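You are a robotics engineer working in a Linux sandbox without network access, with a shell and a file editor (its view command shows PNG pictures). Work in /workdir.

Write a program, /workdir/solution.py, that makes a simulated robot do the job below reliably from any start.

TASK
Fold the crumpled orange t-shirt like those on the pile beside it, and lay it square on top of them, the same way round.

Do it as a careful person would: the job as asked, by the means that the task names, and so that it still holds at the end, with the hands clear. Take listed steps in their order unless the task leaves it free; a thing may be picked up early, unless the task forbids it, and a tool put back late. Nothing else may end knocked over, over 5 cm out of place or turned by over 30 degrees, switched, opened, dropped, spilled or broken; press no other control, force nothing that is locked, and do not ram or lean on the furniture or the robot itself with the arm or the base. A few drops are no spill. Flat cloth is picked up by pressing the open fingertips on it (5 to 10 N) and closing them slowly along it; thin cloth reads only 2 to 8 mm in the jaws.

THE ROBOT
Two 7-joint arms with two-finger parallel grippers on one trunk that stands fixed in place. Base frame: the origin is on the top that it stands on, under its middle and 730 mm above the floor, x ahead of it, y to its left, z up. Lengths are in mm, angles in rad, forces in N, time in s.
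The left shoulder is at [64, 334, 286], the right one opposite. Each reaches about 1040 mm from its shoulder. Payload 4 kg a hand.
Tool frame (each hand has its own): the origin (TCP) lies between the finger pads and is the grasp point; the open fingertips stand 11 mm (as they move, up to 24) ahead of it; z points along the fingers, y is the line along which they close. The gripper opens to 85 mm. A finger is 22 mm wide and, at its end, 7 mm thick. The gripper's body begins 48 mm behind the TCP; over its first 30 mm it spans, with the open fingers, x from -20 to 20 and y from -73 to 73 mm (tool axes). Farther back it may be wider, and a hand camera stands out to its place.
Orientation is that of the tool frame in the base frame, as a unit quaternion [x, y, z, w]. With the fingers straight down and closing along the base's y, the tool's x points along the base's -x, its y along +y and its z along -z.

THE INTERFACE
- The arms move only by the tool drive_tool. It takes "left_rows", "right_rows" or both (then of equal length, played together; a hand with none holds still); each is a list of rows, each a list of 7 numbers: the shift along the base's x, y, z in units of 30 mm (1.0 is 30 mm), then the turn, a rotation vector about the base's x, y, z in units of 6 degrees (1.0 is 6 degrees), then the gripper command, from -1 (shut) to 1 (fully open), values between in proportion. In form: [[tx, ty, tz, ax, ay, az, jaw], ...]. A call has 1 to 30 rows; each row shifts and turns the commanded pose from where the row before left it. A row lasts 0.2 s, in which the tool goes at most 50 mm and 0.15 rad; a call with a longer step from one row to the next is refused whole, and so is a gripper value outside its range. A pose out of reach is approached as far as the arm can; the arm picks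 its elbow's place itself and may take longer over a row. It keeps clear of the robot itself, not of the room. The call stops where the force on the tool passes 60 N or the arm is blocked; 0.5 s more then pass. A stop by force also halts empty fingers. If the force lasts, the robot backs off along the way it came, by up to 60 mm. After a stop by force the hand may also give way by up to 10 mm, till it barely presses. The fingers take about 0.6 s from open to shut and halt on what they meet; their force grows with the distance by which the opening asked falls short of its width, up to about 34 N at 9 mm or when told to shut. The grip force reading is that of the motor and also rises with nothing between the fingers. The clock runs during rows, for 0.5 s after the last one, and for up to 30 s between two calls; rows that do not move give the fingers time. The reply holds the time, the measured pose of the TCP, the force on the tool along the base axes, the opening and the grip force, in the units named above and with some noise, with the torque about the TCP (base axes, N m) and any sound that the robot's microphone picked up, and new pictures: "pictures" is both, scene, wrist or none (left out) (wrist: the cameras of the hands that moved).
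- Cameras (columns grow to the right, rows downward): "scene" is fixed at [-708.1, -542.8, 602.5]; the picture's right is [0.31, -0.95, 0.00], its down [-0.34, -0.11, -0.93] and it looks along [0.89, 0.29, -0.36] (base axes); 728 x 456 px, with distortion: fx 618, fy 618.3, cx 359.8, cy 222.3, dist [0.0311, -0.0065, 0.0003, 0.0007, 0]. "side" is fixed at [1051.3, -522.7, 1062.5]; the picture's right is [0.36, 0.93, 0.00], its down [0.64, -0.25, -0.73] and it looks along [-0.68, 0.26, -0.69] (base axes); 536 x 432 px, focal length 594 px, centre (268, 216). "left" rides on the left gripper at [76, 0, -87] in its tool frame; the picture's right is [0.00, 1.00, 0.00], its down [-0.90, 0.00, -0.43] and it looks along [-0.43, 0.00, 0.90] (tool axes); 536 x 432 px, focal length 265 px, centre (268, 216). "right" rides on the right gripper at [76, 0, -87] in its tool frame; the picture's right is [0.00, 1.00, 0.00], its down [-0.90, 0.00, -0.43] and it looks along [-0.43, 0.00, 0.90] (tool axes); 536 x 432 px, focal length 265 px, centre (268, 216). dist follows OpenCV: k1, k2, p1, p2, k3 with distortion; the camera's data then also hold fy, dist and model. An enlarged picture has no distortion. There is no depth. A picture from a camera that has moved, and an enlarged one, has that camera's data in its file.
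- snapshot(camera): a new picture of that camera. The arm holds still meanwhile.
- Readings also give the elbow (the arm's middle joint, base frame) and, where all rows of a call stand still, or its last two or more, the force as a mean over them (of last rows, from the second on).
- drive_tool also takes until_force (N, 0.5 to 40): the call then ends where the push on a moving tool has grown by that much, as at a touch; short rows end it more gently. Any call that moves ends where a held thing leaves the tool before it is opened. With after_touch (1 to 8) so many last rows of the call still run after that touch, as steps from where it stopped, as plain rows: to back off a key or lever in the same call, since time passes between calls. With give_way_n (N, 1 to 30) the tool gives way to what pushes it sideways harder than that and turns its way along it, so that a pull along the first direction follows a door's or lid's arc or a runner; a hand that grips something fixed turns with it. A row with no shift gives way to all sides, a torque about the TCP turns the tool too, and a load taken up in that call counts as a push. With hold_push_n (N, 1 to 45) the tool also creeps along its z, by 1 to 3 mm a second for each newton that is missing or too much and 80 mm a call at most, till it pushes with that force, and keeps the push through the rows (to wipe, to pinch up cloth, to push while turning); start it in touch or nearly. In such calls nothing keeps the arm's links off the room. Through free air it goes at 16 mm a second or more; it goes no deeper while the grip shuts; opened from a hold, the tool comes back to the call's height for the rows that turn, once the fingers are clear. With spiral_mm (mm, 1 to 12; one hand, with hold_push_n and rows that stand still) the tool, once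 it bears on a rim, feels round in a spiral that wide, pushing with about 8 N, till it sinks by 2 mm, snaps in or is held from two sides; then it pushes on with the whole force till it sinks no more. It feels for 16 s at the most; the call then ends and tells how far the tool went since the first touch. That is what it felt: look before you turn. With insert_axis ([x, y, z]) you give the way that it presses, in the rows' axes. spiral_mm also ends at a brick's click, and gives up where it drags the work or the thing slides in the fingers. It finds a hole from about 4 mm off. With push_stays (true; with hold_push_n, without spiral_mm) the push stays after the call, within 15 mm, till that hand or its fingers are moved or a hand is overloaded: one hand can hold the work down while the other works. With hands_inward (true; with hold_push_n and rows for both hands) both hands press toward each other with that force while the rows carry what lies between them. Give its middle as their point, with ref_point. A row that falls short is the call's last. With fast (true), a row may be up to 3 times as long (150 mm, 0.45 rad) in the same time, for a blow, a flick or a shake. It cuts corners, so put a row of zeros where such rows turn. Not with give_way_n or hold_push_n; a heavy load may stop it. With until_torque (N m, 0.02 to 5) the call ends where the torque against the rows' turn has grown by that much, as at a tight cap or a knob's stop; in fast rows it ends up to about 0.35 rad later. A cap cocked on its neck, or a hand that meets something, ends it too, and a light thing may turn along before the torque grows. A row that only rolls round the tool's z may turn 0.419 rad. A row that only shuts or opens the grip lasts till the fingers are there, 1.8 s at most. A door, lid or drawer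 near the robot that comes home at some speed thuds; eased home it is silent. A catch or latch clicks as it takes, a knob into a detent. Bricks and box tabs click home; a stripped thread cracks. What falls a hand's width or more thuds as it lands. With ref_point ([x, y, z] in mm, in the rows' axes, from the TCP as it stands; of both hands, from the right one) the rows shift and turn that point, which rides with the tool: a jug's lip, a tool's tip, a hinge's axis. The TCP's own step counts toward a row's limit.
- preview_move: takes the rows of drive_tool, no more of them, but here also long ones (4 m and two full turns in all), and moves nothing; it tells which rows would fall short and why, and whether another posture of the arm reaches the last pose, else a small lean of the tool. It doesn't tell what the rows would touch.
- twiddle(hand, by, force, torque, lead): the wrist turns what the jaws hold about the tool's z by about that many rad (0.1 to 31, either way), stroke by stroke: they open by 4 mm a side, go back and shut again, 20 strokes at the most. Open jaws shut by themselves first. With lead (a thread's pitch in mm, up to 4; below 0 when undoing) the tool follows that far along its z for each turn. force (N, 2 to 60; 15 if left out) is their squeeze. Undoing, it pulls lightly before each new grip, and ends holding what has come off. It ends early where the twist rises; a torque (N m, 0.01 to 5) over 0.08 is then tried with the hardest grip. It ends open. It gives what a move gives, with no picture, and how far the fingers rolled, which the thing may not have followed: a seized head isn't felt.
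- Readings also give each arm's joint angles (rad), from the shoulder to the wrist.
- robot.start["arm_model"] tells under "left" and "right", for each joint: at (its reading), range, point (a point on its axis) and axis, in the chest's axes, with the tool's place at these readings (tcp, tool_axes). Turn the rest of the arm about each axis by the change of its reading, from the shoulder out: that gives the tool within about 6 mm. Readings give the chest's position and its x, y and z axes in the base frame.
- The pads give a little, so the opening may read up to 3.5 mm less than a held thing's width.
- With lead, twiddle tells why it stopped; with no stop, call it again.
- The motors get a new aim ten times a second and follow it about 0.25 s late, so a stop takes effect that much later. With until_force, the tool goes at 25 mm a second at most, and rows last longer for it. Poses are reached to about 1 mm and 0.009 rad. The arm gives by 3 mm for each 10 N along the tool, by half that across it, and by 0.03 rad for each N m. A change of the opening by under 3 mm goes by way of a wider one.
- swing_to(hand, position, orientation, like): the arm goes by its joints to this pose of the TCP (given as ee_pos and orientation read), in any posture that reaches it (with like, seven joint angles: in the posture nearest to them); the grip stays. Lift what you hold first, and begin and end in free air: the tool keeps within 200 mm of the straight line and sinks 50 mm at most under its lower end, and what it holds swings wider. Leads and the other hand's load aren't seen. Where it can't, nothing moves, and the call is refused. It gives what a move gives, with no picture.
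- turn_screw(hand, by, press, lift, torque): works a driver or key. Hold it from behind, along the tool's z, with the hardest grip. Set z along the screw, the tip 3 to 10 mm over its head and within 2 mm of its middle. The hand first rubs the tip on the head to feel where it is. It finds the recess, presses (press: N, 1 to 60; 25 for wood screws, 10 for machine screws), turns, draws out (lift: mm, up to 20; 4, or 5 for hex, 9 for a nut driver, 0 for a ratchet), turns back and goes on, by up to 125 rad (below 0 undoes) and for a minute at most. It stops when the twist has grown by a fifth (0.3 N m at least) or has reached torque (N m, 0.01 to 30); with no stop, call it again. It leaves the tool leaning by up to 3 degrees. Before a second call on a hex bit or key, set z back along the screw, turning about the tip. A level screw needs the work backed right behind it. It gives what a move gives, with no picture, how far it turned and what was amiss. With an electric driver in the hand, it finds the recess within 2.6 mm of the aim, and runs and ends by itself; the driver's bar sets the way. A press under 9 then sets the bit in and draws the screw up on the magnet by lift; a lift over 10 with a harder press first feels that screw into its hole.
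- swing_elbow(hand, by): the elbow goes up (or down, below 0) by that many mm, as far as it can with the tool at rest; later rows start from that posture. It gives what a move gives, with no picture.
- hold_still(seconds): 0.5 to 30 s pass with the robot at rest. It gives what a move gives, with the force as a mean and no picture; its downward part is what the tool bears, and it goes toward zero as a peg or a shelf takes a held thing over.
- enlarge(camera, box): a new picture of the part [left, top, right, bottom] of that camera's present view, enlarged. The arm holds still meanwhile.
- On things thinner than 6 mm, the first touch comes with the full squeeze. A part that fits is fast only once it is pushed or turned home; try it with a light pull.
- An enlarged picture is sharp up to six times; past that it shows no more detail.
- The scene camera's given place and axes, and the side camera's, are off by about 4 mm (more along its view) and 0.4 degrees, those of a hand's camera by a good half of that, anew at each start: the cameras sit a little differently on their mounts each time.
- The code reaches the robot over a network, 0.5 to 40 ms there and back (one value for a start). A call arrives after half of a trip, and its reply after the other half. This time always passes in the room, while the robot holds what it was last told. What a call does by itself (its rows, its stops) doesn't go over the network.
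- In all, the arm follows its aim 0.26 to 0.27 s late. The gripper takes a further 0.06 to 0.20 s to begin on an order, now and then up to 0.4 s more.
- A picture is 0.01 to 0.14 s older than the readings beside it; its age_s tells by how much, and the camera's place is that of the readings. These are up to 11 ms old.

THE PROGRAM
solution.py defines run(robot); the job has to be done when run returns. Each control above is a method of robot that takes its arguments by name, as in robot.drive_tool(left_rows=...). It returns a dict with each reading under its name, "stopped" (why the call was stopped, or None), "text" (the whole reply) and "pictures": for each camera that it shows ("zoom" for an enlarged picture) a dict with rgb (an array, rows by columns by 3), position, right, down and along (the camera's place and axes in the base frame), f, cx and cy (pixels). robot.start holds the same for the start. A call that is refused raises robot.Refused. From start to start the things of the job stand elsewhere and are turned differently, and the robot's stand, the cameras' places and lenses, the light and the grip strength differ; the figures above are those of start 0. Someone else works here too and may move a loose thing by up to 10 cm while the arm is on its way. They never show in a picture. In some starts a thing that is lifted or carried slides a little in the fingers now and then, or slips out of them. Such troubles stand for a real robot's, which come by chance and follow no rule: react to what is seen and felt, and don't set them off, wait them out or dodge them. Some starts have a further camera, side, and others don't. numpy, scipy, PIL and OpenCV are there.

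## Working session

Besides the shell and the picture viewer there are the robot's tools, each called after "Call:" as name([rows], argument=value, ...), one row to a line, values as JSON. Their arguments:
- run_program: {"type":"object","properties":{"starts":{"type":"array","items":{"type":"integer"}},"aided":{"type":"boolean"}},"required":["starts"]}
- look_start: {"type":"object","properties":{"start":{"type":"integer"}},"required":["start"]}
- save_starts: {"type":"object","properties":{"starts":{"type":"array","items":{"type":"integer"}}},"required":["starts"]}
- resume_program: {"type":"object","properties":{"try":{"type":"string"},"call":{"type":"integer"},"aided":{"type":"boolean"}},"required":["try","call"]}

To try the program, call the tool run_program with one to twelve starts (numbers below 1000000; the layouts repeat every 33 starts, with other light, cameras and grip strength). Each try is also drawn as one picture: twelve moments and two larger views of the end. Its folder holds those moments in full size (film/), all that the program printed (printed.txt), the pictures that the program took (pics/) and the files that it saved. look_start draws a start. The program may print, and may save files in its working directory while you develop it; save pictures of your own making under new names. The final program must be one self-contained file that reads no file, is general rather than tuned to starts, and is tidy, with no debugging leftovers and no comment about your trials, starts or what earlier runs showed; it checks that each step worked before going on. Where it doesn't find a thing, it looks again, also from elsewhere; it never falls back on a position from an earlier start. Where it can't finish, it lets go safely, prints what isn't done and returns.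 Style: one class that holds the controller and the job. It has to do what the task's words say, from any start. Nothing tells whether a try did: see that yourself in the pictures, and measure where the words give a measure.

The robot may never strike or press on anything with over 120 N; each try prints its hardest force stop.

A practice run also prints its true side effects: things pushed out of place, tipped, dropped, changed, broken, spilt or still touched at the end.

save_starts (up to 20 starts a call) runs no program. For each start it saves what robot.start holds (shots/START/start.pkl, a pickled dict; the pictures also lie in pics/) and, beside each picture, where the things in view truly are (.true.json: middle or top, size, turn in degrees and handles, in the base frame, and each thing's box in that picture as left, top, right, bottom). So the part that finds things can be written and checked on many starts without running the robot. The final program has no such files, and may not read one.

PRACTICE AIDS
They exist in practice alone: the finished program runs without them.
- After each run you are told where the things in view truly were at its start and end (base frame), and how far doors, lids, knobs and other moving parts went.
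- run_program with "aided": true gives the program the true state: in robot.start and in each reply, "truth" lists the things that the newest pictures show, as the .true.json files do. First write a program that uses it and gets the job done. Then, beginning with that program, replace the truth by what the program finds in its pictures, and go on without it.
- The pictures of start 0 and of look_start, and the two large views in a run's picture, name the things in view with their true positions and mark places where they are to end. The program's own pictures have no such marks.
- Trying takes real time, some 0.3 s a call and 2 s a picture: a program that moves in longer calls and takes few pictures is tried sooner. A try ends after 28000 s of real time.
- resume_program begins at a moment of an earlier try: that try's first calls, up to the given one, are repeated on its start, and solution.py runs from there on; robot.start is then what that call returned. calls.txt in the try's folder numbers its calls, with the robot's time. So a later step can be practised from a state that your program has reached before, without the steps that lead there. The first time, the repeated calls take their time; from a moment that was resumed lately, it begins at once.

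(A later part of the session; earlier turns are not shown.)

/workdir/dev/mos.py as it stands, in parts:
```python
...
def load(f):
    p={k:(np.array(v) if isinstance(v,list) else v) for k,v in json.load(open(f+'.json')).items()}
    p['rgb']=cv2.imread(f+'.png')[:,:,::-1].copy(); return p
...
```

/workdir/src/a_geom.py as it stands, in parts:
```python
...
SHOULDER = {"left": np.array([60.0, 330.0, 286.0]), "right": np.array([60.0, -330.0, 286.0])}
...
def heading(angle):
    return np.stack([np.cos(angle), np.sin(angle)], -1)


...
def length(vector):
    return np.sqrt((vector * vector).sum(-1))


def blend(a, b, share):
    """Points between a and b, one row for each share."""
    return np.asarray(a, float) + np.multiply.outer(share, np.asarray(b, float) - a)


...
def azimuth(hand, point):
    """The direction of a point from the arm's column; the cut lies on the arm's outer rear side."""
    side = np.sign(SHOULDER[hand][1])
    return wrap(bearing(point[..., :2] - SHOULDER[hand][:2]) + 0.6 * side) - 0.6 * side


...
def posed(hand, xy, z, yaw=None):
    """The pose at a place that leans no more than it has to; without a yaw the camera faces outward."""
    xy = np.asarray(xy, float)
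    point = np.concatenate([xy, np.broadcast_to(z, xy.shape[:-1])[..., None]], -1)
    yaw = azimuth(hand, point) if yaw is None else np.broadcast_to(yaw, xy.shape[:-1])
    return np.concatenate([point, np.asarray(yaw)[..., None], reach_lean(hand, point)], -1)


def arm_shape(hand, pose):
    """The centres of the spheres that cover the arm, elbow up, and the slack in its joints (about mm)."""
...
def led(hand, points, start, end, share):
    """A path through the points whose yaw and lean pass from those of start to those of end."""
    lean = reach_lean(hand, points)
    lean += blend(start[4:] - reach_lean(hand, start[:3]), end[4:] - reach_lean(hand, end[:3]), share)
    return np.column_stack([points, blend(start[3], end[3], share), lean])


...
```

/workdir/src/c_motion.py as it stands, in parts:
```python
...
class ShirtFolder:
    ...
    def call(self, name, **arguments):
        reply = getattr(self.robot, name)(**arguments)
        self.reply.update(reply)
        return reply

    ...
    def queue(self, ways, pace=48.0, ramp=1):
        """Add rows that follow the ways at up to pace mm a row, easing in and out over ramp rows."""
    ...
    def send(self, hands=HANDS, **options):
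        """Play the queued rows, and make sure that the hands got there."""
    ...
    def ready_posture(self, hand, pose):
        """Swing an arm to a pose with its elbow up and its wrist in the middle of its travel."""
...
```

View /workdir/dev/o.png

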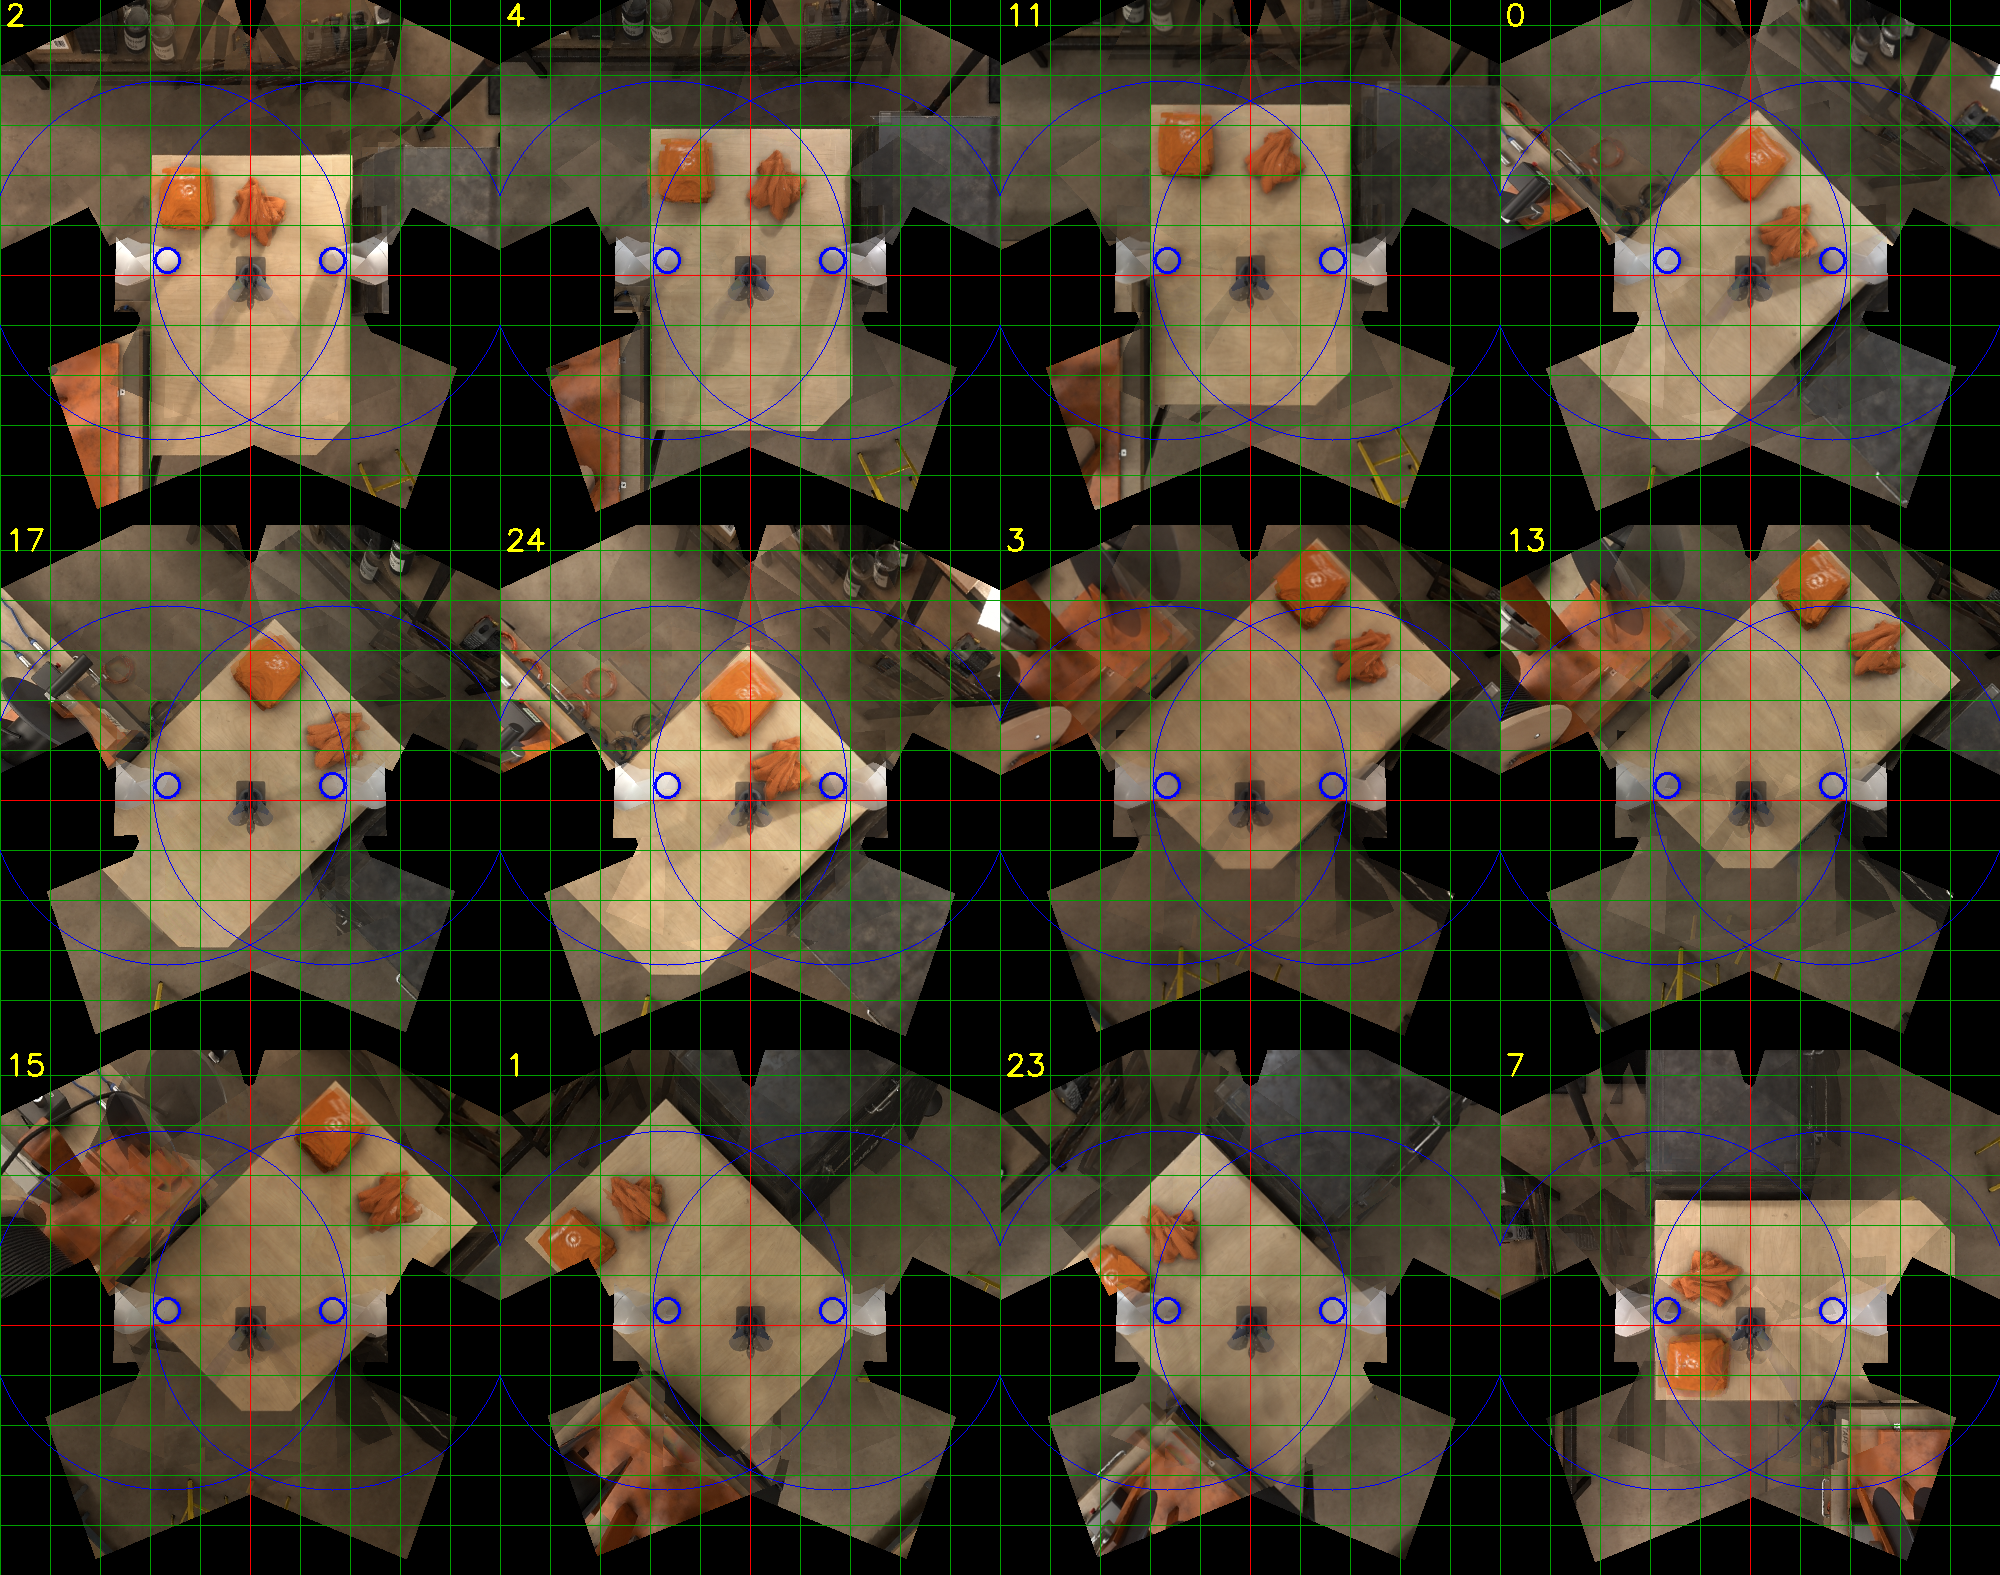

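```bash
cd /workdir; python3 - <<'EOF'
import pickle,json,glob
import numpy as np
s=pickle.load(open('shots/4/start.pkl','rb'))
print(s.keys())
print(json.dumps(s['arm_model'],default=lambda a:np.round(a,3).tolist())[:3000])
for i in range(33):
    s=pickle.load(open(f'shots/{i}/start.pkl','rb'))
    print(i,s['left_ee_pos'],s['right_ee_pos'],np.round(s['left_joint angles'],2),np.round(s['right_joint angles'],2), list(s['pictures']))
EOF
```

```text
dict_keys(['stopped', 'text', 't', 'left_ee_pos', 'left_orientation', 'left_wrist_force', 'left_moment', 'left_width', 'left_grasp_force', 'left_joint angles', 'left_elbow', 'right_ee_pos', 'right_orientation', 'right_wrist_force', 'right_moment', 'right_width', 'right_grasp_force', 'right_joint angles', 'right_elbow', 'chest position', 'chest axes', 'pictures', 'arm_model'])
{"left": {"at": [0.25918, 0.14539, -0.41801, 1.54689, 0.05917, 1.46189, 2.46231], "range": [[-3.05433, 3.05433], [-2.19911, 2.19911], [-3.05433, 3.05433], [0.03491, 2.53073], [-3.05433, 3.05433], [-2.04204, 2.04204], [-3.05433, 3.05433]], "point": [[60.0, 330.0, -128.3], [61.4, 335.2, 0.0], [92.5, 333.5, 208.2], [117.9, 320.8, 416.7], [275.1, 185.5, 394.5], [356.9, 119.2, 382.9], [356.8, 119.1, 215.5]], "axis": [[0.0, 0.0, -1.0], [0.2564, 0.9666, 0.0], [0.14, -0.0371, 0.9895], [0.6225, 0.7804, -0.0588], [0.7731, -0.6249, -0.1087], [0.6286, 0.7777, 0.0001], [0.0001, 0.0, -1.0]], "slides": [false, false, false, false, false, false, false], "tcp": [356.8, 119.1, 73.4], "tool_axes": [[-1.0, 0.0005, -0.0001], [0.0005, 1.0, 0.0], [0.0001, 0.0, -1.0]]}, "right": {"at": [0.8601, 0.44576, 1.33116, 1.62874, -0.43843, 1.41441, -2.62288], "range": [[-3.05433, 3.05433], [-2.19911, 2.19911], [-3.05433, 3.05433], [0.03491, 2.53073], [-3.05433, 3.05433], [-2.04204, 2.04204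], [-3.05433, 3.05433]], "point": [[60.0, -330.0, -128.3], [64.1, -333.5, 0.0], [128.1, -268.9, 189.9], [189.8, -194.9, 377.0], [371.1, -291.7, 342.1], [462.1, -343.4, 325.8], [462.5, -343.3, 158.3]], "axis": [[0.0, 0.0, 1.0], [-0.7579, 0.6523, 0.0], [-0.2813, -0.3268, -0.9023], [0.3919, 0.8191, -0.4189], [-0.8582, 0.4895, 0.1544], [0.4956, 0.8686, 0.0005], [-0.0015, 0.0002, 1.0]], "slides": [false, false, false, false, false, false, false], "tcp": [462.7, -343.4, 16.3], "tool_axes": [[-1.0, -0.0002, -0.0014], [-0.0002, 1.0, -0.0002], [0.0015, -0.0002, -1.0]]}}
0 [458.3, -38.0, 367.1] [431.1, -527.3, 270.7] [ 0.74  0.58 -0.01  0.87  0.    1.7   2.4 ] [ 0.01  0.34  0.69  1.64 -0.22  1.25 -2.42] ['scene', 'right', 'left', 'side']
1 [411.0, 630.4, 291.6] [376.2, 7.8, 360.9] [-0.56  0.38  0.23  1.44 -0.09  1.33 -2.35] [ 0.81  0.36 -0.    1.24  0.    1.54  2.33] ['scene', 'right', 'left', 'side']
2 [537.0, 84.4, 273.7] [455.1, -297.5, 291.9] [ 0.17  0.64 -0.59  1.17  0.34  1.43  2.43] [-0.78  0.68 -1.52  1.62  0.68  1.5   2.37] ['scene', 'right', 'left', 'side']
3 [453.1, -79.4, 367.1] [398.2, -504.4, 333.7] [ 0.82  0.66  0.04  0.72 -0.02  1.76  2.35] [-0.08  0.17  0.48  1.6  -0.08  1.39 -2.57] ['scene', 'right', 'left', 'side']
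4 [356.9, 118.5, 359.0] [462.5, -343.5, 302.2] [ 0.26  0.14 -0.42  1.55  0.06  1.46  2.46] [ 0.86  0.44  1.33  1.63 -0.44  1.41 -2.62] ['scene', 'right', 'left', 'side']
5 [456.1, 58.2, 367.2] [465.6, -280.5, 271.9] [ 0.46  0.42 -0.23  1.15  0.09  1.59  2.47] [-0.71  0.7  -1.46  1.62  0.7   1.46  2.33] ['scene', 'right', 'left', 'side']
6 [363.5, 96.1, 355.3] [430.5, -332.0, 264.0] [ 0.4   0.18 -0.31  1.51  0.06  1.46  2.43] [-0.93  0.76 -1.65  1.76  0.76  1.49  2.31] ['scene', 'right', 'left', 'side']
7 [415.8, 529.3, 313.3] [452.6, 81.5, 318.0] [-0.07  0.26  0.58  1.57 -0.14  1.35 -2.47] [ 0.81  0.65  0.01  0.9  -0.01  1.59  2.34] ['scene', 'right', 'left', 'side']
8 [452.5, 82.3, 262.0] [457.3, -293.6, 345.3] [ 0.24  0.45 -0.48  1.48  0.22  1.26  2.39] [-0.76  0.54 -1.42  1.47  0.54  1.58  2.51] ['scene', 'right', 'left', 'side']
9 [537.9, 75.5, 294.4] [471.4, -270.4, 269.5] [ 0.25  0.62 -0.48  1.09  0.27  1.48  2.47] [-0.64  0.6  -1.28  1.61  0.58  1.38  2.43] ['scene', 'right', 'left', 'side']
10 [441.3, 129.3, 298.8] [473.5, -266.7, 294.0] [ 0.12  0.35 -0.52  1.5   0.18  1.33  2.49] [-0.62  0.57 -1.27  1.54  0.55  1.43  2.46] ['scene', 'right', 'left', 'side']
11 [446.2, 110.9, 260.1] [479.0, -256.9, 280.3] [ 0.05  0.45 -0.69  1.55  0.3   1.25  2.35] [-0.57  0.58 -1.22  1.56  0.55  1.4   2.44] ['scene', 'right', 'left', 'side']
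12 [455.3, 62.3, 367.0] [444.9, -312.5, 308.8] [ 0.4   0.42 -0.33  1.15  0.13  1.59  2.44] [-0.86  0.65 -1.57  1.61  0.65  1.54  2.4 ] ['scene', 'right', 'left', 'side']
13 [453.3, -78.0, 367.2] [407.0, -632.9, 287.8] [ 0.81  0.66  0.01  0.73 -0.01  1.76  2.34] [-0.59  0.38  0.2   1.45 -0.07  1.32 -2.35] ['scene', 'right', 'left', 'side']
14 [441.1, 129.5, 301.1] [524.3, -369.8, 263.0] [ 0.11  0.35 -0.52  1.5   0.18  1.34  2.49] [ 0.53  0.54  1.    1.51 -0.46  1.35 -2.63] ['scene', 'right', 'left', 'side']
15 [458.4, -35.4, 367.4] [455.5, -548.9, 346.8] [ 0.73  0.57 -0.02  0.88  0.01  1.69  2.4 ] [-0.08  0.37  0.65  1.34 -0.22  1.51 -2.43] ['scene', 'right', 'left', 'side']
16 [451.4, 86.8, 274.7] [478.7, -257.6, 305.9] [ 0.26  0.43 -0.44  1.46  0.18  1.29  2.42] [-0.59  0.58 -1.28  1.49  0.55  1.48  2.44] ['scene', 'right', 'left', 'side']
17 [459.8, -3.3, 367.1] [454.8, -493.6, 307.9] [ 0.62  0.52 -0.15  0.97  0.07  1.65  2.4 ] [ 0.2   0.35  0.85  1.53 -0.27  1.38 -2.48] ['scene', 'right', 'left', 'side']
18 [445.4, 114.7, 307.8] [358.0, -288.5, 361.3] [ 0.13  0.38 -0.55  1.45  0.2   1.37  2.45] [ 1.96 -0.54  1.16  1.74  0.5   1.63  2.32] ['scene', 'right', 'left', 'side']
19 [454.2, -71.5, 367.0] [442.1, -463.7, 309.5] [ 0.8   0.65  0.01  0.75 -0.    1.74  2.35] [ 0.41  0.33  1.03  1.6  -0.29  1.38 -2.48] ['scene', 'right', 'left', 'side']
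20 [441.9, 126.4, 322.2] [455.2, -297.0, 353.0] [ 0.1   0.35 -0.55  1.44  0.18  1.4   2.48] [-0.77  0.52 -1.41  1.46  0.52  1.59  2.54] ['scene', 'right', 'left', 'side']
21 [537.4, 80.6, 313.6] [456.4, -295.1, 268.7] [ 0.24  0.61 -0.49  1.05  0.27  1.54  2.48] [-0.77  0.72 -1.52  1.66  0.72  1.46  2.32] ['scene', 'right', 'left', 'side']
22 [455.7, 62.2, 367.0] [441.1, -317.3, 294.3] [ 0.44  0.41 -0.26  1.16  0.1   1.58  2.47] [-0.88  0.69 -1.6   1.66  0.69  1.52  2.37] ['scene', 'right', 'left', 'side']
23 [442.8, 468.8, 327.1] [376.1, 5.0, 295.4] [ 0.39  0.32  1.02  1.55 -0.28  1.43 -2.49] [ 0.81  0.38 -0.    1.43  0.    1.34  2.33] ['scene', 'right', 'left', 'side']
24 [455.7, -59.6, 367.0] [378.4, -441.9, 366.0] [ 0.78  0.62  0.    0.79 -0.    1.73  2.37] [ 0.02  0.05  0.39  1.62 -0.02  1.48 -2.77] ['scene', 'right', 'left', 'side']
25 [579.1, 83.1, 262.1] [459.6, -290.3, 261.0] [ 0.2   0.74 -0.55  1.02  0.36  1.48  2.48] [-0.75  0.73 -1.5   1.67  0.73  1.45  2.3 ] ['scene', 'right', 'left', 'side']
26 [458.1, 41.1, 367.4] [370.3, -272.5, 363.3] [ 0.47  0.45 -0.27  1.1   0.12  1.6   2.43] [ 2.04 -0.51  1.24  1.7   0.48  1.62  2.33] ['scene', 'right', 'left', 'side']
27 [457.3, -47.2, 367.0] [439.7, -610.4, 294.4] [ 0.76  0.6   0.02  0.84 -0.01  1.71  2.39] [-0.36  0.41  0.42  1.4  -0.17  1.36 -2.35] ['scene', 'right', 'left', 'side']
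28 [452.7, 81.1, 329.3] [459.8, -289.8, 314.1] [ 0.37  0.39 -0.3   1.32  0.11  1.45  2.48] [-0.75  0.62 -1.47  1.54  0.62  1.53  2.42] ['scene', 'right', 'left', 'side']
29 [453.8, -73.6, 367.1] [443.1, -608.0, 272.4] [ 0.81  0.65  0.04  0.74 -0.02  1.75  2.36] [-0.39  0.43  0.37  1.44 -0.16  1.3  -2.37] ['scene', 'right', 'left', 'side']
30 [457.0, 52.0, 367.4] [413.0, -353.7, 337.7] [ 0.51  0.42 -0.17  1.13  0.07  1.59  2.48] [ 2.   -0.66  1.32  1.67  0.64  1.64  2.45] ['scene', 'right', 'left', 'side']
31 [366.3, 85.3, 341.8] [478.4, -258.2, 275.8] [ 0.38  0.22 -0.37  1.52  0.08  1.42  2.39] [-0.58  0.59 -1.23  1.57  0.56  1.39  2.44] ['scene', 'right', 'left', 'side']
32 [535.9, 90.6, 260.2] [371.4, -271.9, 345.2] [ 0.2   0.62 -0.49  1.22  0.28  1.37  2.47] [ 2.06 -0.53  1.26  1.75  0.51  1.57  2.3 ] ['scene', 'right', 'left', 'side']
```

```bash
cd /workdir; cat > dev/e4.py <<'EOF'


class Dev(DevMixin, ShirtFolder):
    def rec(self, h, tag=''):
        q = np.array(self.reply[h + '_joint angles']); e = np.array(self.reply[h + '_elbow'])
        up = arm_shape(h, self.pose[h])[0][1]
        self.data.append((tag, h, self.pose[h].copy(), q, e))
        with np.printoptions(precision=2, suppress=True, linewidth=200):
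            print(tag, h[0], self.pose[h][:3].round(), self.pose[h][3:], 'q', q, 'elbow', e.round(), 'off', (e - up).round(), file=self.out, flush=True)

    def go_to(self, h, goal, parts=2, pace=90, polar=False):
        share = np.linspace(0, 1, 12 * parts + 1); s = self.pose[h]
        if polar:
            base = SHOULDER[h][:2]; ends = np.array([s, goal])
            turn, rad = blend(*azimuth(h, ends), share), blend(*length(ends[:, :2] - base), share)
            way = led(h, np.column_stack([base + rad[:, None] * heading(turn), blend(s[2], goal[2], share)]), s, goal, share)
        else:
            way = led(h, blend(s[:3], goal[:3], share), s, goal, share)
        for i in range(parts):
            self.queue({h: way[12 * i:12 * i + 13]}, pace, 0)
            try:
                self.send()
            except Mishap as e:
                print('MISHAP', e, file=self.out); self.rec(h, 'x'); return
            self.rec(h)

    def pol(self, h, az, r, z, dyaw=0):
        az *= 1 if h == 'right' else -1
        return posed(h, SHOULDER[h][:2] + r * heading(az), z, az + dyaw)

    def tour(self, h, yaw=None, dyaw=0):
        sg = 1 if h == 'right' else -1
        for x, y, z in [(-400, -160, 300), (-300, -250, 80), (-520, -250, 80), (-550, 0, 80), (-400, 150, 80), (-260, 100, 80), (-260, -100, 80), (-200, -280, 80), (-400, -160, 530), (-550, -160, 300), (-500, -40, 620), (-350, -200, 450)]:
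            p = posed(h, (x, y * sg), z, None if yaw is None else yaw * sg); p[3] += dyaw * sg
            self.go_to(h, p, 1)

    def back(self, h, z=450):
        self.go_to(h, self.pol(h, 2.6, 185, z), 2, polar=True)
        self.go_to(h, self.pol(h, 1.3, 185, z), 3, polar=True)
        self.go_to(h, self.pol(h, 0.5, 420, z), 2, polar=True)

    def go(self):
        self.out = open('out.txt', 'w'); self.data = []
        c = self.robot.start['left_ee_pos']
        key = [(356.9, 118.5), (456.1, 58.2), (452.5, 82.3), (537.9, 75.5), (441.3, 129.3, 298.8), (455.3, 62.3), (441.1, 129.5, 301.1), (451.4, 86.8), (441.9, 126.4), (452.7, 81.1), (366.3, 85.3), (535.9, 90.6)]
        v = int(np.argmin([np.abs(np.subtract(k, c[:len(k)])).sum() for k in key]))
        print('variant', v); h = 'right'
        if v in (0, 1, 2, 3, 4):
            r, z, pace = [(185, 400, 45), (185, 590, 90), (185, 400, 90), (215, 300, 90), (185, 480, 90)][v]
            self.ready_posture(h, self.pol(h, 0.4, 400, z)); self.rec(h, 'swing')
            self.go_to(h, self.pol(h, 1.0, r, z), 2, pace, True)
            self.go_to(h, self.pol(h, 2.6, r, z), 4 if v != 4 else 1, pace, True)
            self.go_to(h, self.pol(h, 2.7, 450, z), 3 if v != 4 else 1, pace, True)
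            if v in (2, 4):
                try:
                    r = self.call('swing_elbow', hand=h, by=300); self.rec(h, 'elbow t=%s' % r['t'])
                except Exception as e: print('ERR', e, file=self.out)
            self.tour(h); self.back(h)
        else:
            if v == 11: h = 'left'
            t = self.reply['t']
            try:
                self.ready_posture(h, self.pol(h, 0.4, 400, 450)); self.rec(h, 'swing t=%s' % self.reply['t'])
                if v in (9, 10):
                    print(self.robot.preview_move(right_rows=[[-12, 0, 0, 0, 0, 10, 1], [-12, 2, 0, 0, 0, 10, 1]]), file=self.out)
                    self.ready_posture(h, self.pol(h, 2.6, 185, 450)); self.rec(h, 'swing t=%s' % self.reply['t'])
                else:
                    self.go_to(h, self.pol(h, 1.0, 185, 450), 1, 90, True)
                    self.go_to(h, self.pol(h, 2.6, 185, 450), 1, 90, True)
                self.ready_posture(h, self.pol(h, 2.7, 450, 450)); self.rec(h, 'swing t=%s' % self.reply['t'])
            except Exception as e: print('ERR', e, file=self.out)
            self.tour(h, *{5: (None, 0), 6: (None, 1.2), 7: (None, -1.2), 8: (1.57, 0), 9: (3.14, 0), 10: (None, -2.0), 11: (None, 0)}[v])
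            self.back(h)
        _pickle.dump(self.data, open('data.pkl', 'wb'))


def run(robot):
    Dev(robot).go()
EOF
cat src/a_geom.py src/c_motion.py src/dev_log.py dev/e4.py > solution.py; python3 -c "import solution"
```

```text
(no output)
```

Call:
run_program(starts=[4,5,8,9,10,12,14,16,20,28,31,32], aided=true)

```text
start 4: the program ran to its end; ended at 46 s after 29 calls; force stops 0; side effects: none; picture: runs/006_start4/film.png
truly, at the start (base frame, mm): orange junior crew t-shirt middle [345.0, -110.0, 26.0], its own corners (two of the hem, then the upper outer ends) [[324.0, -54.0, 6.0], [370.0, -82.0, 2.0], [311.0, -118.0, 1.0], [491.0, -114.0, 7.0]], the middle of its top edge [382.0, -151.0, 2.0], 20% lying open; folded orange t-shirt middle [403.0, 247.0, 52.0], turned 90.0 degrees; folded orange t-shirt middle [403.0, 246.0, 31.0], turned 91.0 degrees; folded orange t-shirt middle [400.0, 254.0, 10.0], turned 89.0 degrees
truly, at the end (base frame, mm): orange junior crew t-shirt middle [345.0, -110.0, 26.0], its own corners (two of the hem, then the upper outer ends) [[324.0, -54.0, 6.0], [370.0, -82.0, 2.0], [311.0, -118.0, 1.0], [491.0, -114.0, 7.0]], the middle of its top edge [382.0, -151.0, 2.0], 20% lying open; folded orange t-shirt middle [403.0, 247.0, 52.0], turned 90.0 degrees; folded orange t-shirt middle [403.0, 246.0, 31.0], turned 91.0 degrees; folded orange t-shirt middle [400.0, 254.0, 10.0], turned 89.0 degrees
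variant 0

start 5: the program ran to its end; ended at 51 s after 29 calls; force stops 0; side effects: none; picture: runs/006_start5/film.png
truly, at the start (base frame, mm): orange junior crew t-shirt middle [359.0, -127.0, 26.0], its own corners (two of the hem, then the upper outer ends) [[360.0, -68.0, 6.0], [392.0, -110.0, 2.0], [324.0, -123.0, 1.0], [493.0, -184.0, 7.0]], the middle of its top edge [378.0, -179.0, 2.0], 20% lying open; folded orange t-shirt middle [403.0, 247.0, 52.0], turned 90.0 degrees; folded orange t-shirt middle [403.0, 246.0, 31.0], turned 91.0 degrees; folded orange t-shirt middle [400.0, 254.0, 10.0], turned 89.0 degrees
truly, at the end (base frame, mm): orange junior crew t-shirt middle [359.0, -127.0, 26.0], its own corners (two of the hem, then the upper outer ends) [[360.0, -68.0, 6.0], [392.0, -110.0, 2.0], [324.0, -123.0, 1.0], [493.0, -184.0, 7.0]], the middle of its top edge [378.0, -179.0, 2.0], 20% lying open; folded orange t-shirt middle [403.0, 247.0, 52.0], turned 90.0 degrees; folded orange t-shirt middle [403.0, 246.0, 31.0], turned 91.0 degrees; folded orange t-shirt middle [400.0, 254.0, 10.0], turned 89.0 degrees
variant 1

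start 8: the program ran to its end; ended at 49 s after 30 calls; force stops 0; side effects: none; picture: runs/006_start8/film.png
truly, at the start (base frame, mm): orange junior crew t-shirt middle [365.0, -78.0, 26.0], its own corners (two of the hem, then the upper outer ends) [[367.0, -19.0, 6.0], [398.0, -62.0, 2.0], [330.0, -73.0, 1.0], [498.0, -137.0, 7.0]], the middle of its top edge [383.0, -130.0, 2.0], 20% lying open; folded orange t-shirt middle [403.0, 247.0, 52.0], turned 90.0 degrees; folded orange t-shirt middle [403.0, 246.0, 31.0], turned 91.0 degrees; folded orange t-shirt middle [400.0, 254.0, 10.0], turned 89.0 degrees
truly, at the end (base frame, mm): orange junior crew t-shirt middle [365.0, -78.0, 26.0], its own corners (two of the hem, then the upper outer ends) [[367.0, -19.0, 6.0], [398.0, -62.0, 2.0], [330.0, -73.0, 1.0], [498.0, -137.0, 7.0]], the middle of its top edge [383.0, -130.0, 2.0], 20% lying open; folded orange t-shirt middle [403.0, 247.0, 52.0], turned 90.0 degrees; folded orange t-shirt middle [403.0, 246.0, 31.0], turned 91.0 degrees; folded orange t-shirt middle [400.0, 254.0, 10.0], turned 89.0 degrees
variant 2

start 9: the program ran to its end; ended at 49 s after 29 calls; force stops 0; side effects: none; picture: runs/006_start9/film.png
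truly, at the start (base frame, mm): orange junior crew t-shirt middle [369.0, -88.0, 26.0], its own corners (two of the hem, then the upper outer ends) [[328.0, -45.0, 6.0], [381.0, -53.0, 2.0], [341.0, -109.0, 1.0], [505.0, -36.0, 7.0]], the middle of its top edge [419.0, -112.0, 2.0], 20% lying open; folded orange t-shirt middle [403.0, 247.0, 52.0], turned 90.0 degrees; folded orange t-shirt middle [403.0, 246.0, 31.0], turned 91.0 degrees; folded orange t-shirt middle [400.0, 254.0, 10.0], turned 89.0 degrees
truly, at the end (base frame, mm): orange junior crew t-shirt middle [369.0, -88.0, 26.0], its own corners (two of the hem, then the upper outer ends) [[328.0, -45.0, 6.0], [381.0, -53.0, 2.0], [341.0, -109.0, 1.0], [505.0, -36.0, 7.0]], the middle of its top edge [419.0, -112.0, 2.0], 20% lying open; folded orange t-shirt middle [403.0, 247.0, 52.0], turned 90.0 degrees; folded orange t-shirt middle [403.0, 246.0, 31.0], turned 91.0 degrees; folded orange t-shirt middle [400.0, 254.0, 10.0], turned 89.0 degrees
variant 3

start 10: the program ran to its end; ended at 49 s after 25 calls; force stops 0; side effects: none; picture: runs/006_start10/film.png
truly, at the start (base frame, mm): orange junior crew t-shirt middle [412.0, -115.0, 26.0], its own corners (two of the hem, then the upper outer ends) [[396.0, -58.0, 6.0], [439.0, -89.0, 2.0], [378.0, -121.0, 1.0], [558.0, -131.0, 7.0]], the middle of its top edge [446.0, -159.0, 2.0], 20% lying open; folded orange t-shirt middle [403.0, 247.0, 52.0], turned 90.0 degrees; folded orange t-shirt middle [403.0, 246.0, 31.0], turned 91.0 degrees; folded orange t-shirt middle [400.0, 254.0, 10.0], turned 89.0 degrees
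truly, at the end (base frame, mm): orange junior crew t-shirt middle [412.0, -115.0, 26.0], its own corners (two of the hem, then the upper outer ends) [[396.0, -58.0, 6.0], [439.0, -89.0, 2.0], [378.0, -121.0, 1.0], [558.0, -131.0, 7.0]], the middle of its top edge [446.0, -159.0, 2.0], 20% lying open; folded orange t-shirt middle [403.0, 247.0, 52.0], turned 90.0 degrees; folded orange t-shirt middle [403.0, 246.0, 31.0], turned 91.0 degrees; folded orange t-shirt middle [400.0, 254.0, 10.0], turned 89.0 degrees
variant 4

start 12: the program ran to its end; ended at 43 s after 23 calls; force stops 0; side effects: none; picture: runs/006_start12/film.png
truly, at the start (base frame, mm): orange junior crew t-shirt middle [330.0, -20.0, 26.0], its own corners (two of the hem, then the upper outer ends) [[305.0, 34.0, 6.0], [353.0, 10.0, 2.0], [297.0, -31.0, 1.0], [476.0, -14.0, 7.0]], the middle of its top edge [370.0, -59.0, 2.0], 20% lying open; folded orange t-shirt middle [403.0, 247.0, 52.0], turned 90.0 degrees; folded orange t-shirt middle [403.0, 246.0, 31.0], turned 91.0 degrees; folded orange t-shirt middle [400.0, 254.0, 10.0], turned 89.0 degrees
truly, at the end (base frame, mm): orange junior crew t-shirt middle [330.0, -20.0, 26.0], its own corners (two of the hem, then the upper outer ends) [[305.0, 34.0, 6.0], [353.0, 10.0, 2.0], [297.0, -31.0, 1.0], [476.0, -14.0, 7.0]], the middle of its top edge [370.0, -59.0, 2.0], 20% lying open; folded orange t-shirt middle [403.0, 247.0, 52.0], turned 90.0 degrees; folded orange t-shirt middle [403.0, 246.0, 31.0], turned 91.0 degrees; folded orange t-shirt middle [400.0, 254.0, 10.0], turned 89.0 degrees
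variant 5

start 14: the program ran to its end; ended at 47 s after 23 calls; force stops 0; side effects: none; picture: runs/006_start14/film.png
truly, at the start (base frame, mm): orange junior crew t-shirt middle [377.0, -93.0, 26.0], its own corners (two of the hem, then the upper outer ends) [[365.0, -35.0, 6.0], [406.0, -69.0, 2.0], [343.0, -97.0, 1.0], [521.0, -119.0, 7.0]], the middle of its top edge [407.0, -140.0, 2.0], 21% lying open; folded orange t-shirt middle [403.0, 247.0, 52.0], turned 90.0 degrees; folded orange t-shirt middle [403.0, 246.0, 31.0], turned 91.0 degrees; folded orange t-shirt middle [400.0, 254.0, 10.0], turned 89.0 degrees
truly, at the end (base frame, mm): orange junior crew t-shirt middle [377.0, -93.0, 26.0], its own corners (two of the hem, then the upper outer ends) [[365.0, -35.0, 6.0], [406.0, -69.0, 2.0], [343.0, -97.0, 1.0], [521.0, -119.0, 7.0]], the middle of its top edge [407.0, -140.0, 2.0], 21% lying open; folded orange t-shirt middle [403.0, 247.0, 52.0], turned 90.0 degrees; folded orange t-shirt middle [403.0, 246.0, 31.0], turned 91.0 degrees; folded orange t-shirt middle [400.0, 254.0, 10.0], turned 89.0 degrees
variant 6

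start 16: the program ran to its end; ended at 46 s after 23 calls; force stops 0; side effects: none; picture: runs/006_start16/film.png
truly, at the start (base frame, mm): orange junior crew t-shirt middle [392.0, -112.0, 26.0], its own corners (two of the hem, then the upper outer ends) [[384.0, -53.0, 6.0], [423.0, -90.0, 2.0], [357.0, -112.0, 1.0], [533.0, -149.0, 7.0]], the middle of its top edge [418.0, -160.0, 2.0], 20% lying open; folded orange t-shirt middle [403.0, 247.0, 52.0], turned 90.0 degrees; folded orange t-shirt middle [403.0, 246.0, 31.0], turned 91.0 degrees; folded orange t-shirt middle [400.0, 254.0, 10.0], turned 89.0 degrees
truly, at the end (base frame, mm): orange junior crew t-shirt middle [392.0, -112.0, 26.0], its own corners (two of the hem, then the upper outer ends) [[384.0, -53.0, 6.0], [423.0, -90.0, 2.0], [357.0, -112.0, 1.0], [533.0, -149.0, 7.0]], the middle of its top edge [418.0, -160.0, 2.0], 20% lying open; folded orange t-shirt middle [403.0, 247.0, 52.0], turned 90.0 degrees; folded orange t-shirt middle [403.0, 246.0, 31.0], turned 91.0 degrees; folded orange t-shirt middle [400.0, 254.0, 10.0], turned 89.0 degrees
variant 7

start 20: the program ran to its end; ended at 47 s after 23 calls; force stops 0; side effects: none; picture: runs/006_start20/film.png
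truly, at the start (base frame, mm): orange junior crew t-shirt middle [334.0, -85.0, 26.0], its own corners (two of the hem, then the upper outer ends) [[309.0, -31.0, 6.0], [357.0, -55.0, 2.0], [301.0, -96.0, 1.0], [480.0, -77.0, 7.0]], the middle of its top edge [374.0, -123.0, 2.0], 20% lying open; folded orange t-shirt middle [403.0, 247.0, 52.0], turned 90.0 degrees; folded orange t-shirt middle [403.0, 246.0, 31.0], turned 91.0 degrees; folded orange t-shirt middle [400.0, 254.0, 10.0], turned 89.0 degrees
truly, at the end (base frame, mm): orange junior crew t-shirt middle [334.0, -85.0, 26.0], its own corners (two of the hem, then the upper outer ends) [[309.0, -31.0, 6.0], [357.0, -55.0, 2.0], [301.0, -96.0, 1.0], [480.0, -77.0, 7.0]], the middle of its top edge [374.0, -123.0, 2.0], 20% lying open; folded orange t-shirt middle [403.0, 247.0, 52.0], turned 90.0 degrees; folded orange t-shirt middle [403.0, 246.0, 31.0], turned 91.0 degrees; folded orange t-shirt middle [400.0, 254.0, 10.0], turned 89.0 degrees
variant 8

start 28: the program ran to its end; ended at 46 s after 23 calls; force stops 0; side effects: none; picture: runs/006_start28/film.png
truly, at the start (base frame, mm): orange junior crew t-shirt middle [318.0, -93.0, 26.0], its own corners (two of the hem, then the upper outer ends) [[304.0, -35.0, 6.0], [346.0, -68.0, 2.0], [284.0, -97.0, 1.0], [463.0, -113.0, 7.0]], the middle of its top edge [350.0, -138.0, 2.0], 20% lying open; folded orange t-shirt middle [403.0, 247.0, 52.0], turned 90.0 degrees; folded orange t-shirt middle [403.0, 246.0, 31.0], turned 91.0 degrees; folded orange t-shirt middle [400.0, 254.0, 10.0], turned 89.0 degrees
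truly, at the end (base frame, mm): orange junior crew t-shirt middle [318.0, -93.0, 26.0], its own corners (two of the hem, then the upper outer ends) [[304.0, -35.0, 6.0], [346.0, -68.0, 2.0], [284.0, -97.0, 1.0], [463.0, -113.0, 7.0]], the middle of its top edge [350.0, -138.0, 2.0], 20% lying open; folded orange t-shirt middle [403.0, 247.0, 52.0], turned 90.0 degrees; folded orange t-shirt middle [403.0, 246.0, 31.0], turned 91.0 degrees; folded orange t-shirt middle [400.0, 254.0, 10.0], turned 89.0 degrees
variant 9

start 31: the program ran to its end; ended at 48 s after 23 calls; force stops 0; side effects: none; picture: runs/006_start31/film.png
truly, at the start (base frame, mm): orange junior crew t-shirt middle [399.0, -123.0, 26.0], its own corners (two of the hem, then the upper outer ends) [[366.0, -74.0, 6.0], [417.0, -90.0, 2.0], [368.0, -139.0, 1.0], [542.0, -94.0, 7.0]], the middle of its top edge [444.0, -155.0, 2.0], 20% lying open; folded orange t-shirt middle [403.0, 247.0, 52.0], turned 90.0 degrees; folded orange t-shirt middle [403.0, 246.0, 31.0], turned 91.0 degrees; folded orange t-shirt middle [400.0, 254.0, 10.0], turned 89.0 degrees
truly, at the end (base frame, mm): orange junior crew t-shirt middle [399.0, -123.0, 26.0], its own corners (two of the hem, then the upper outer ends) [[366.0, -74.0, 6.0], [417.0, -90.0, 2.0], [368.0, -139.0, 1.0], [542.0, -94.0, 7.0]], the middle of its top edge [444.0, -155.0, 2.0], 20% lying open; folded orange t-shirt middle [403.0, 247.0, 52.0], turned 90.0 degrees; folded orange t-shirt middle [403.0, 246.0, 31.0], turned 91.0 degrees; folded orange t-shirt middle [400.0, 254.0, 10.0], turned 89.0 degrees
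variant 10

start 32: the program ran to its end; ended at 47 s after 23 calls; force stops 0; side effects: none; picture: runs/006_start32/film.png
truly, at the start (base frame, mm): orange junior crew t-shirt middle [365.0, -112.0, 26.0], its own corners (two of the hem, then the upper outer ends) [[334.0, -61.0, 6.0], [384.0, -80.0, 2.0], [333.0, -126.0, 1.0], [509.0, -90.0, 7.0]], the middle of its top edge [408.0, -146.0, 2.0], 21% lying open; folded orange t-shirt middle [403.0, 247.0, 52.0], turned 90.0 degrees; folded orange t-shirt middle [403.0, 246.0, 31.0], turned 91.0 degrees; folded orange t-shirt middle [400.0, 254.0, 10.0], turned 89.0 degrees
truly, at the end (base frame, mm): orange junior crew t-shirt middle [365.0, -112.0, 26.0], its own corners (two of the hem, then the upper outer ends) [[334.0, -61.0, 6.0], [384.0, -80.0, 2.0], [333.0, -126.0, 1.0], [509.0, -90.0, 7.0]], the middle of its top edge [408.0, -146.0, 2.0], 21% lying open; folded orange t-shirt middle [403.0, 247.0, 52.0], turned 90.0 degrees; folded orange t-shirt middle [403.0, 246.0, 31.0], turned 91.0 degrees
variant 11
```

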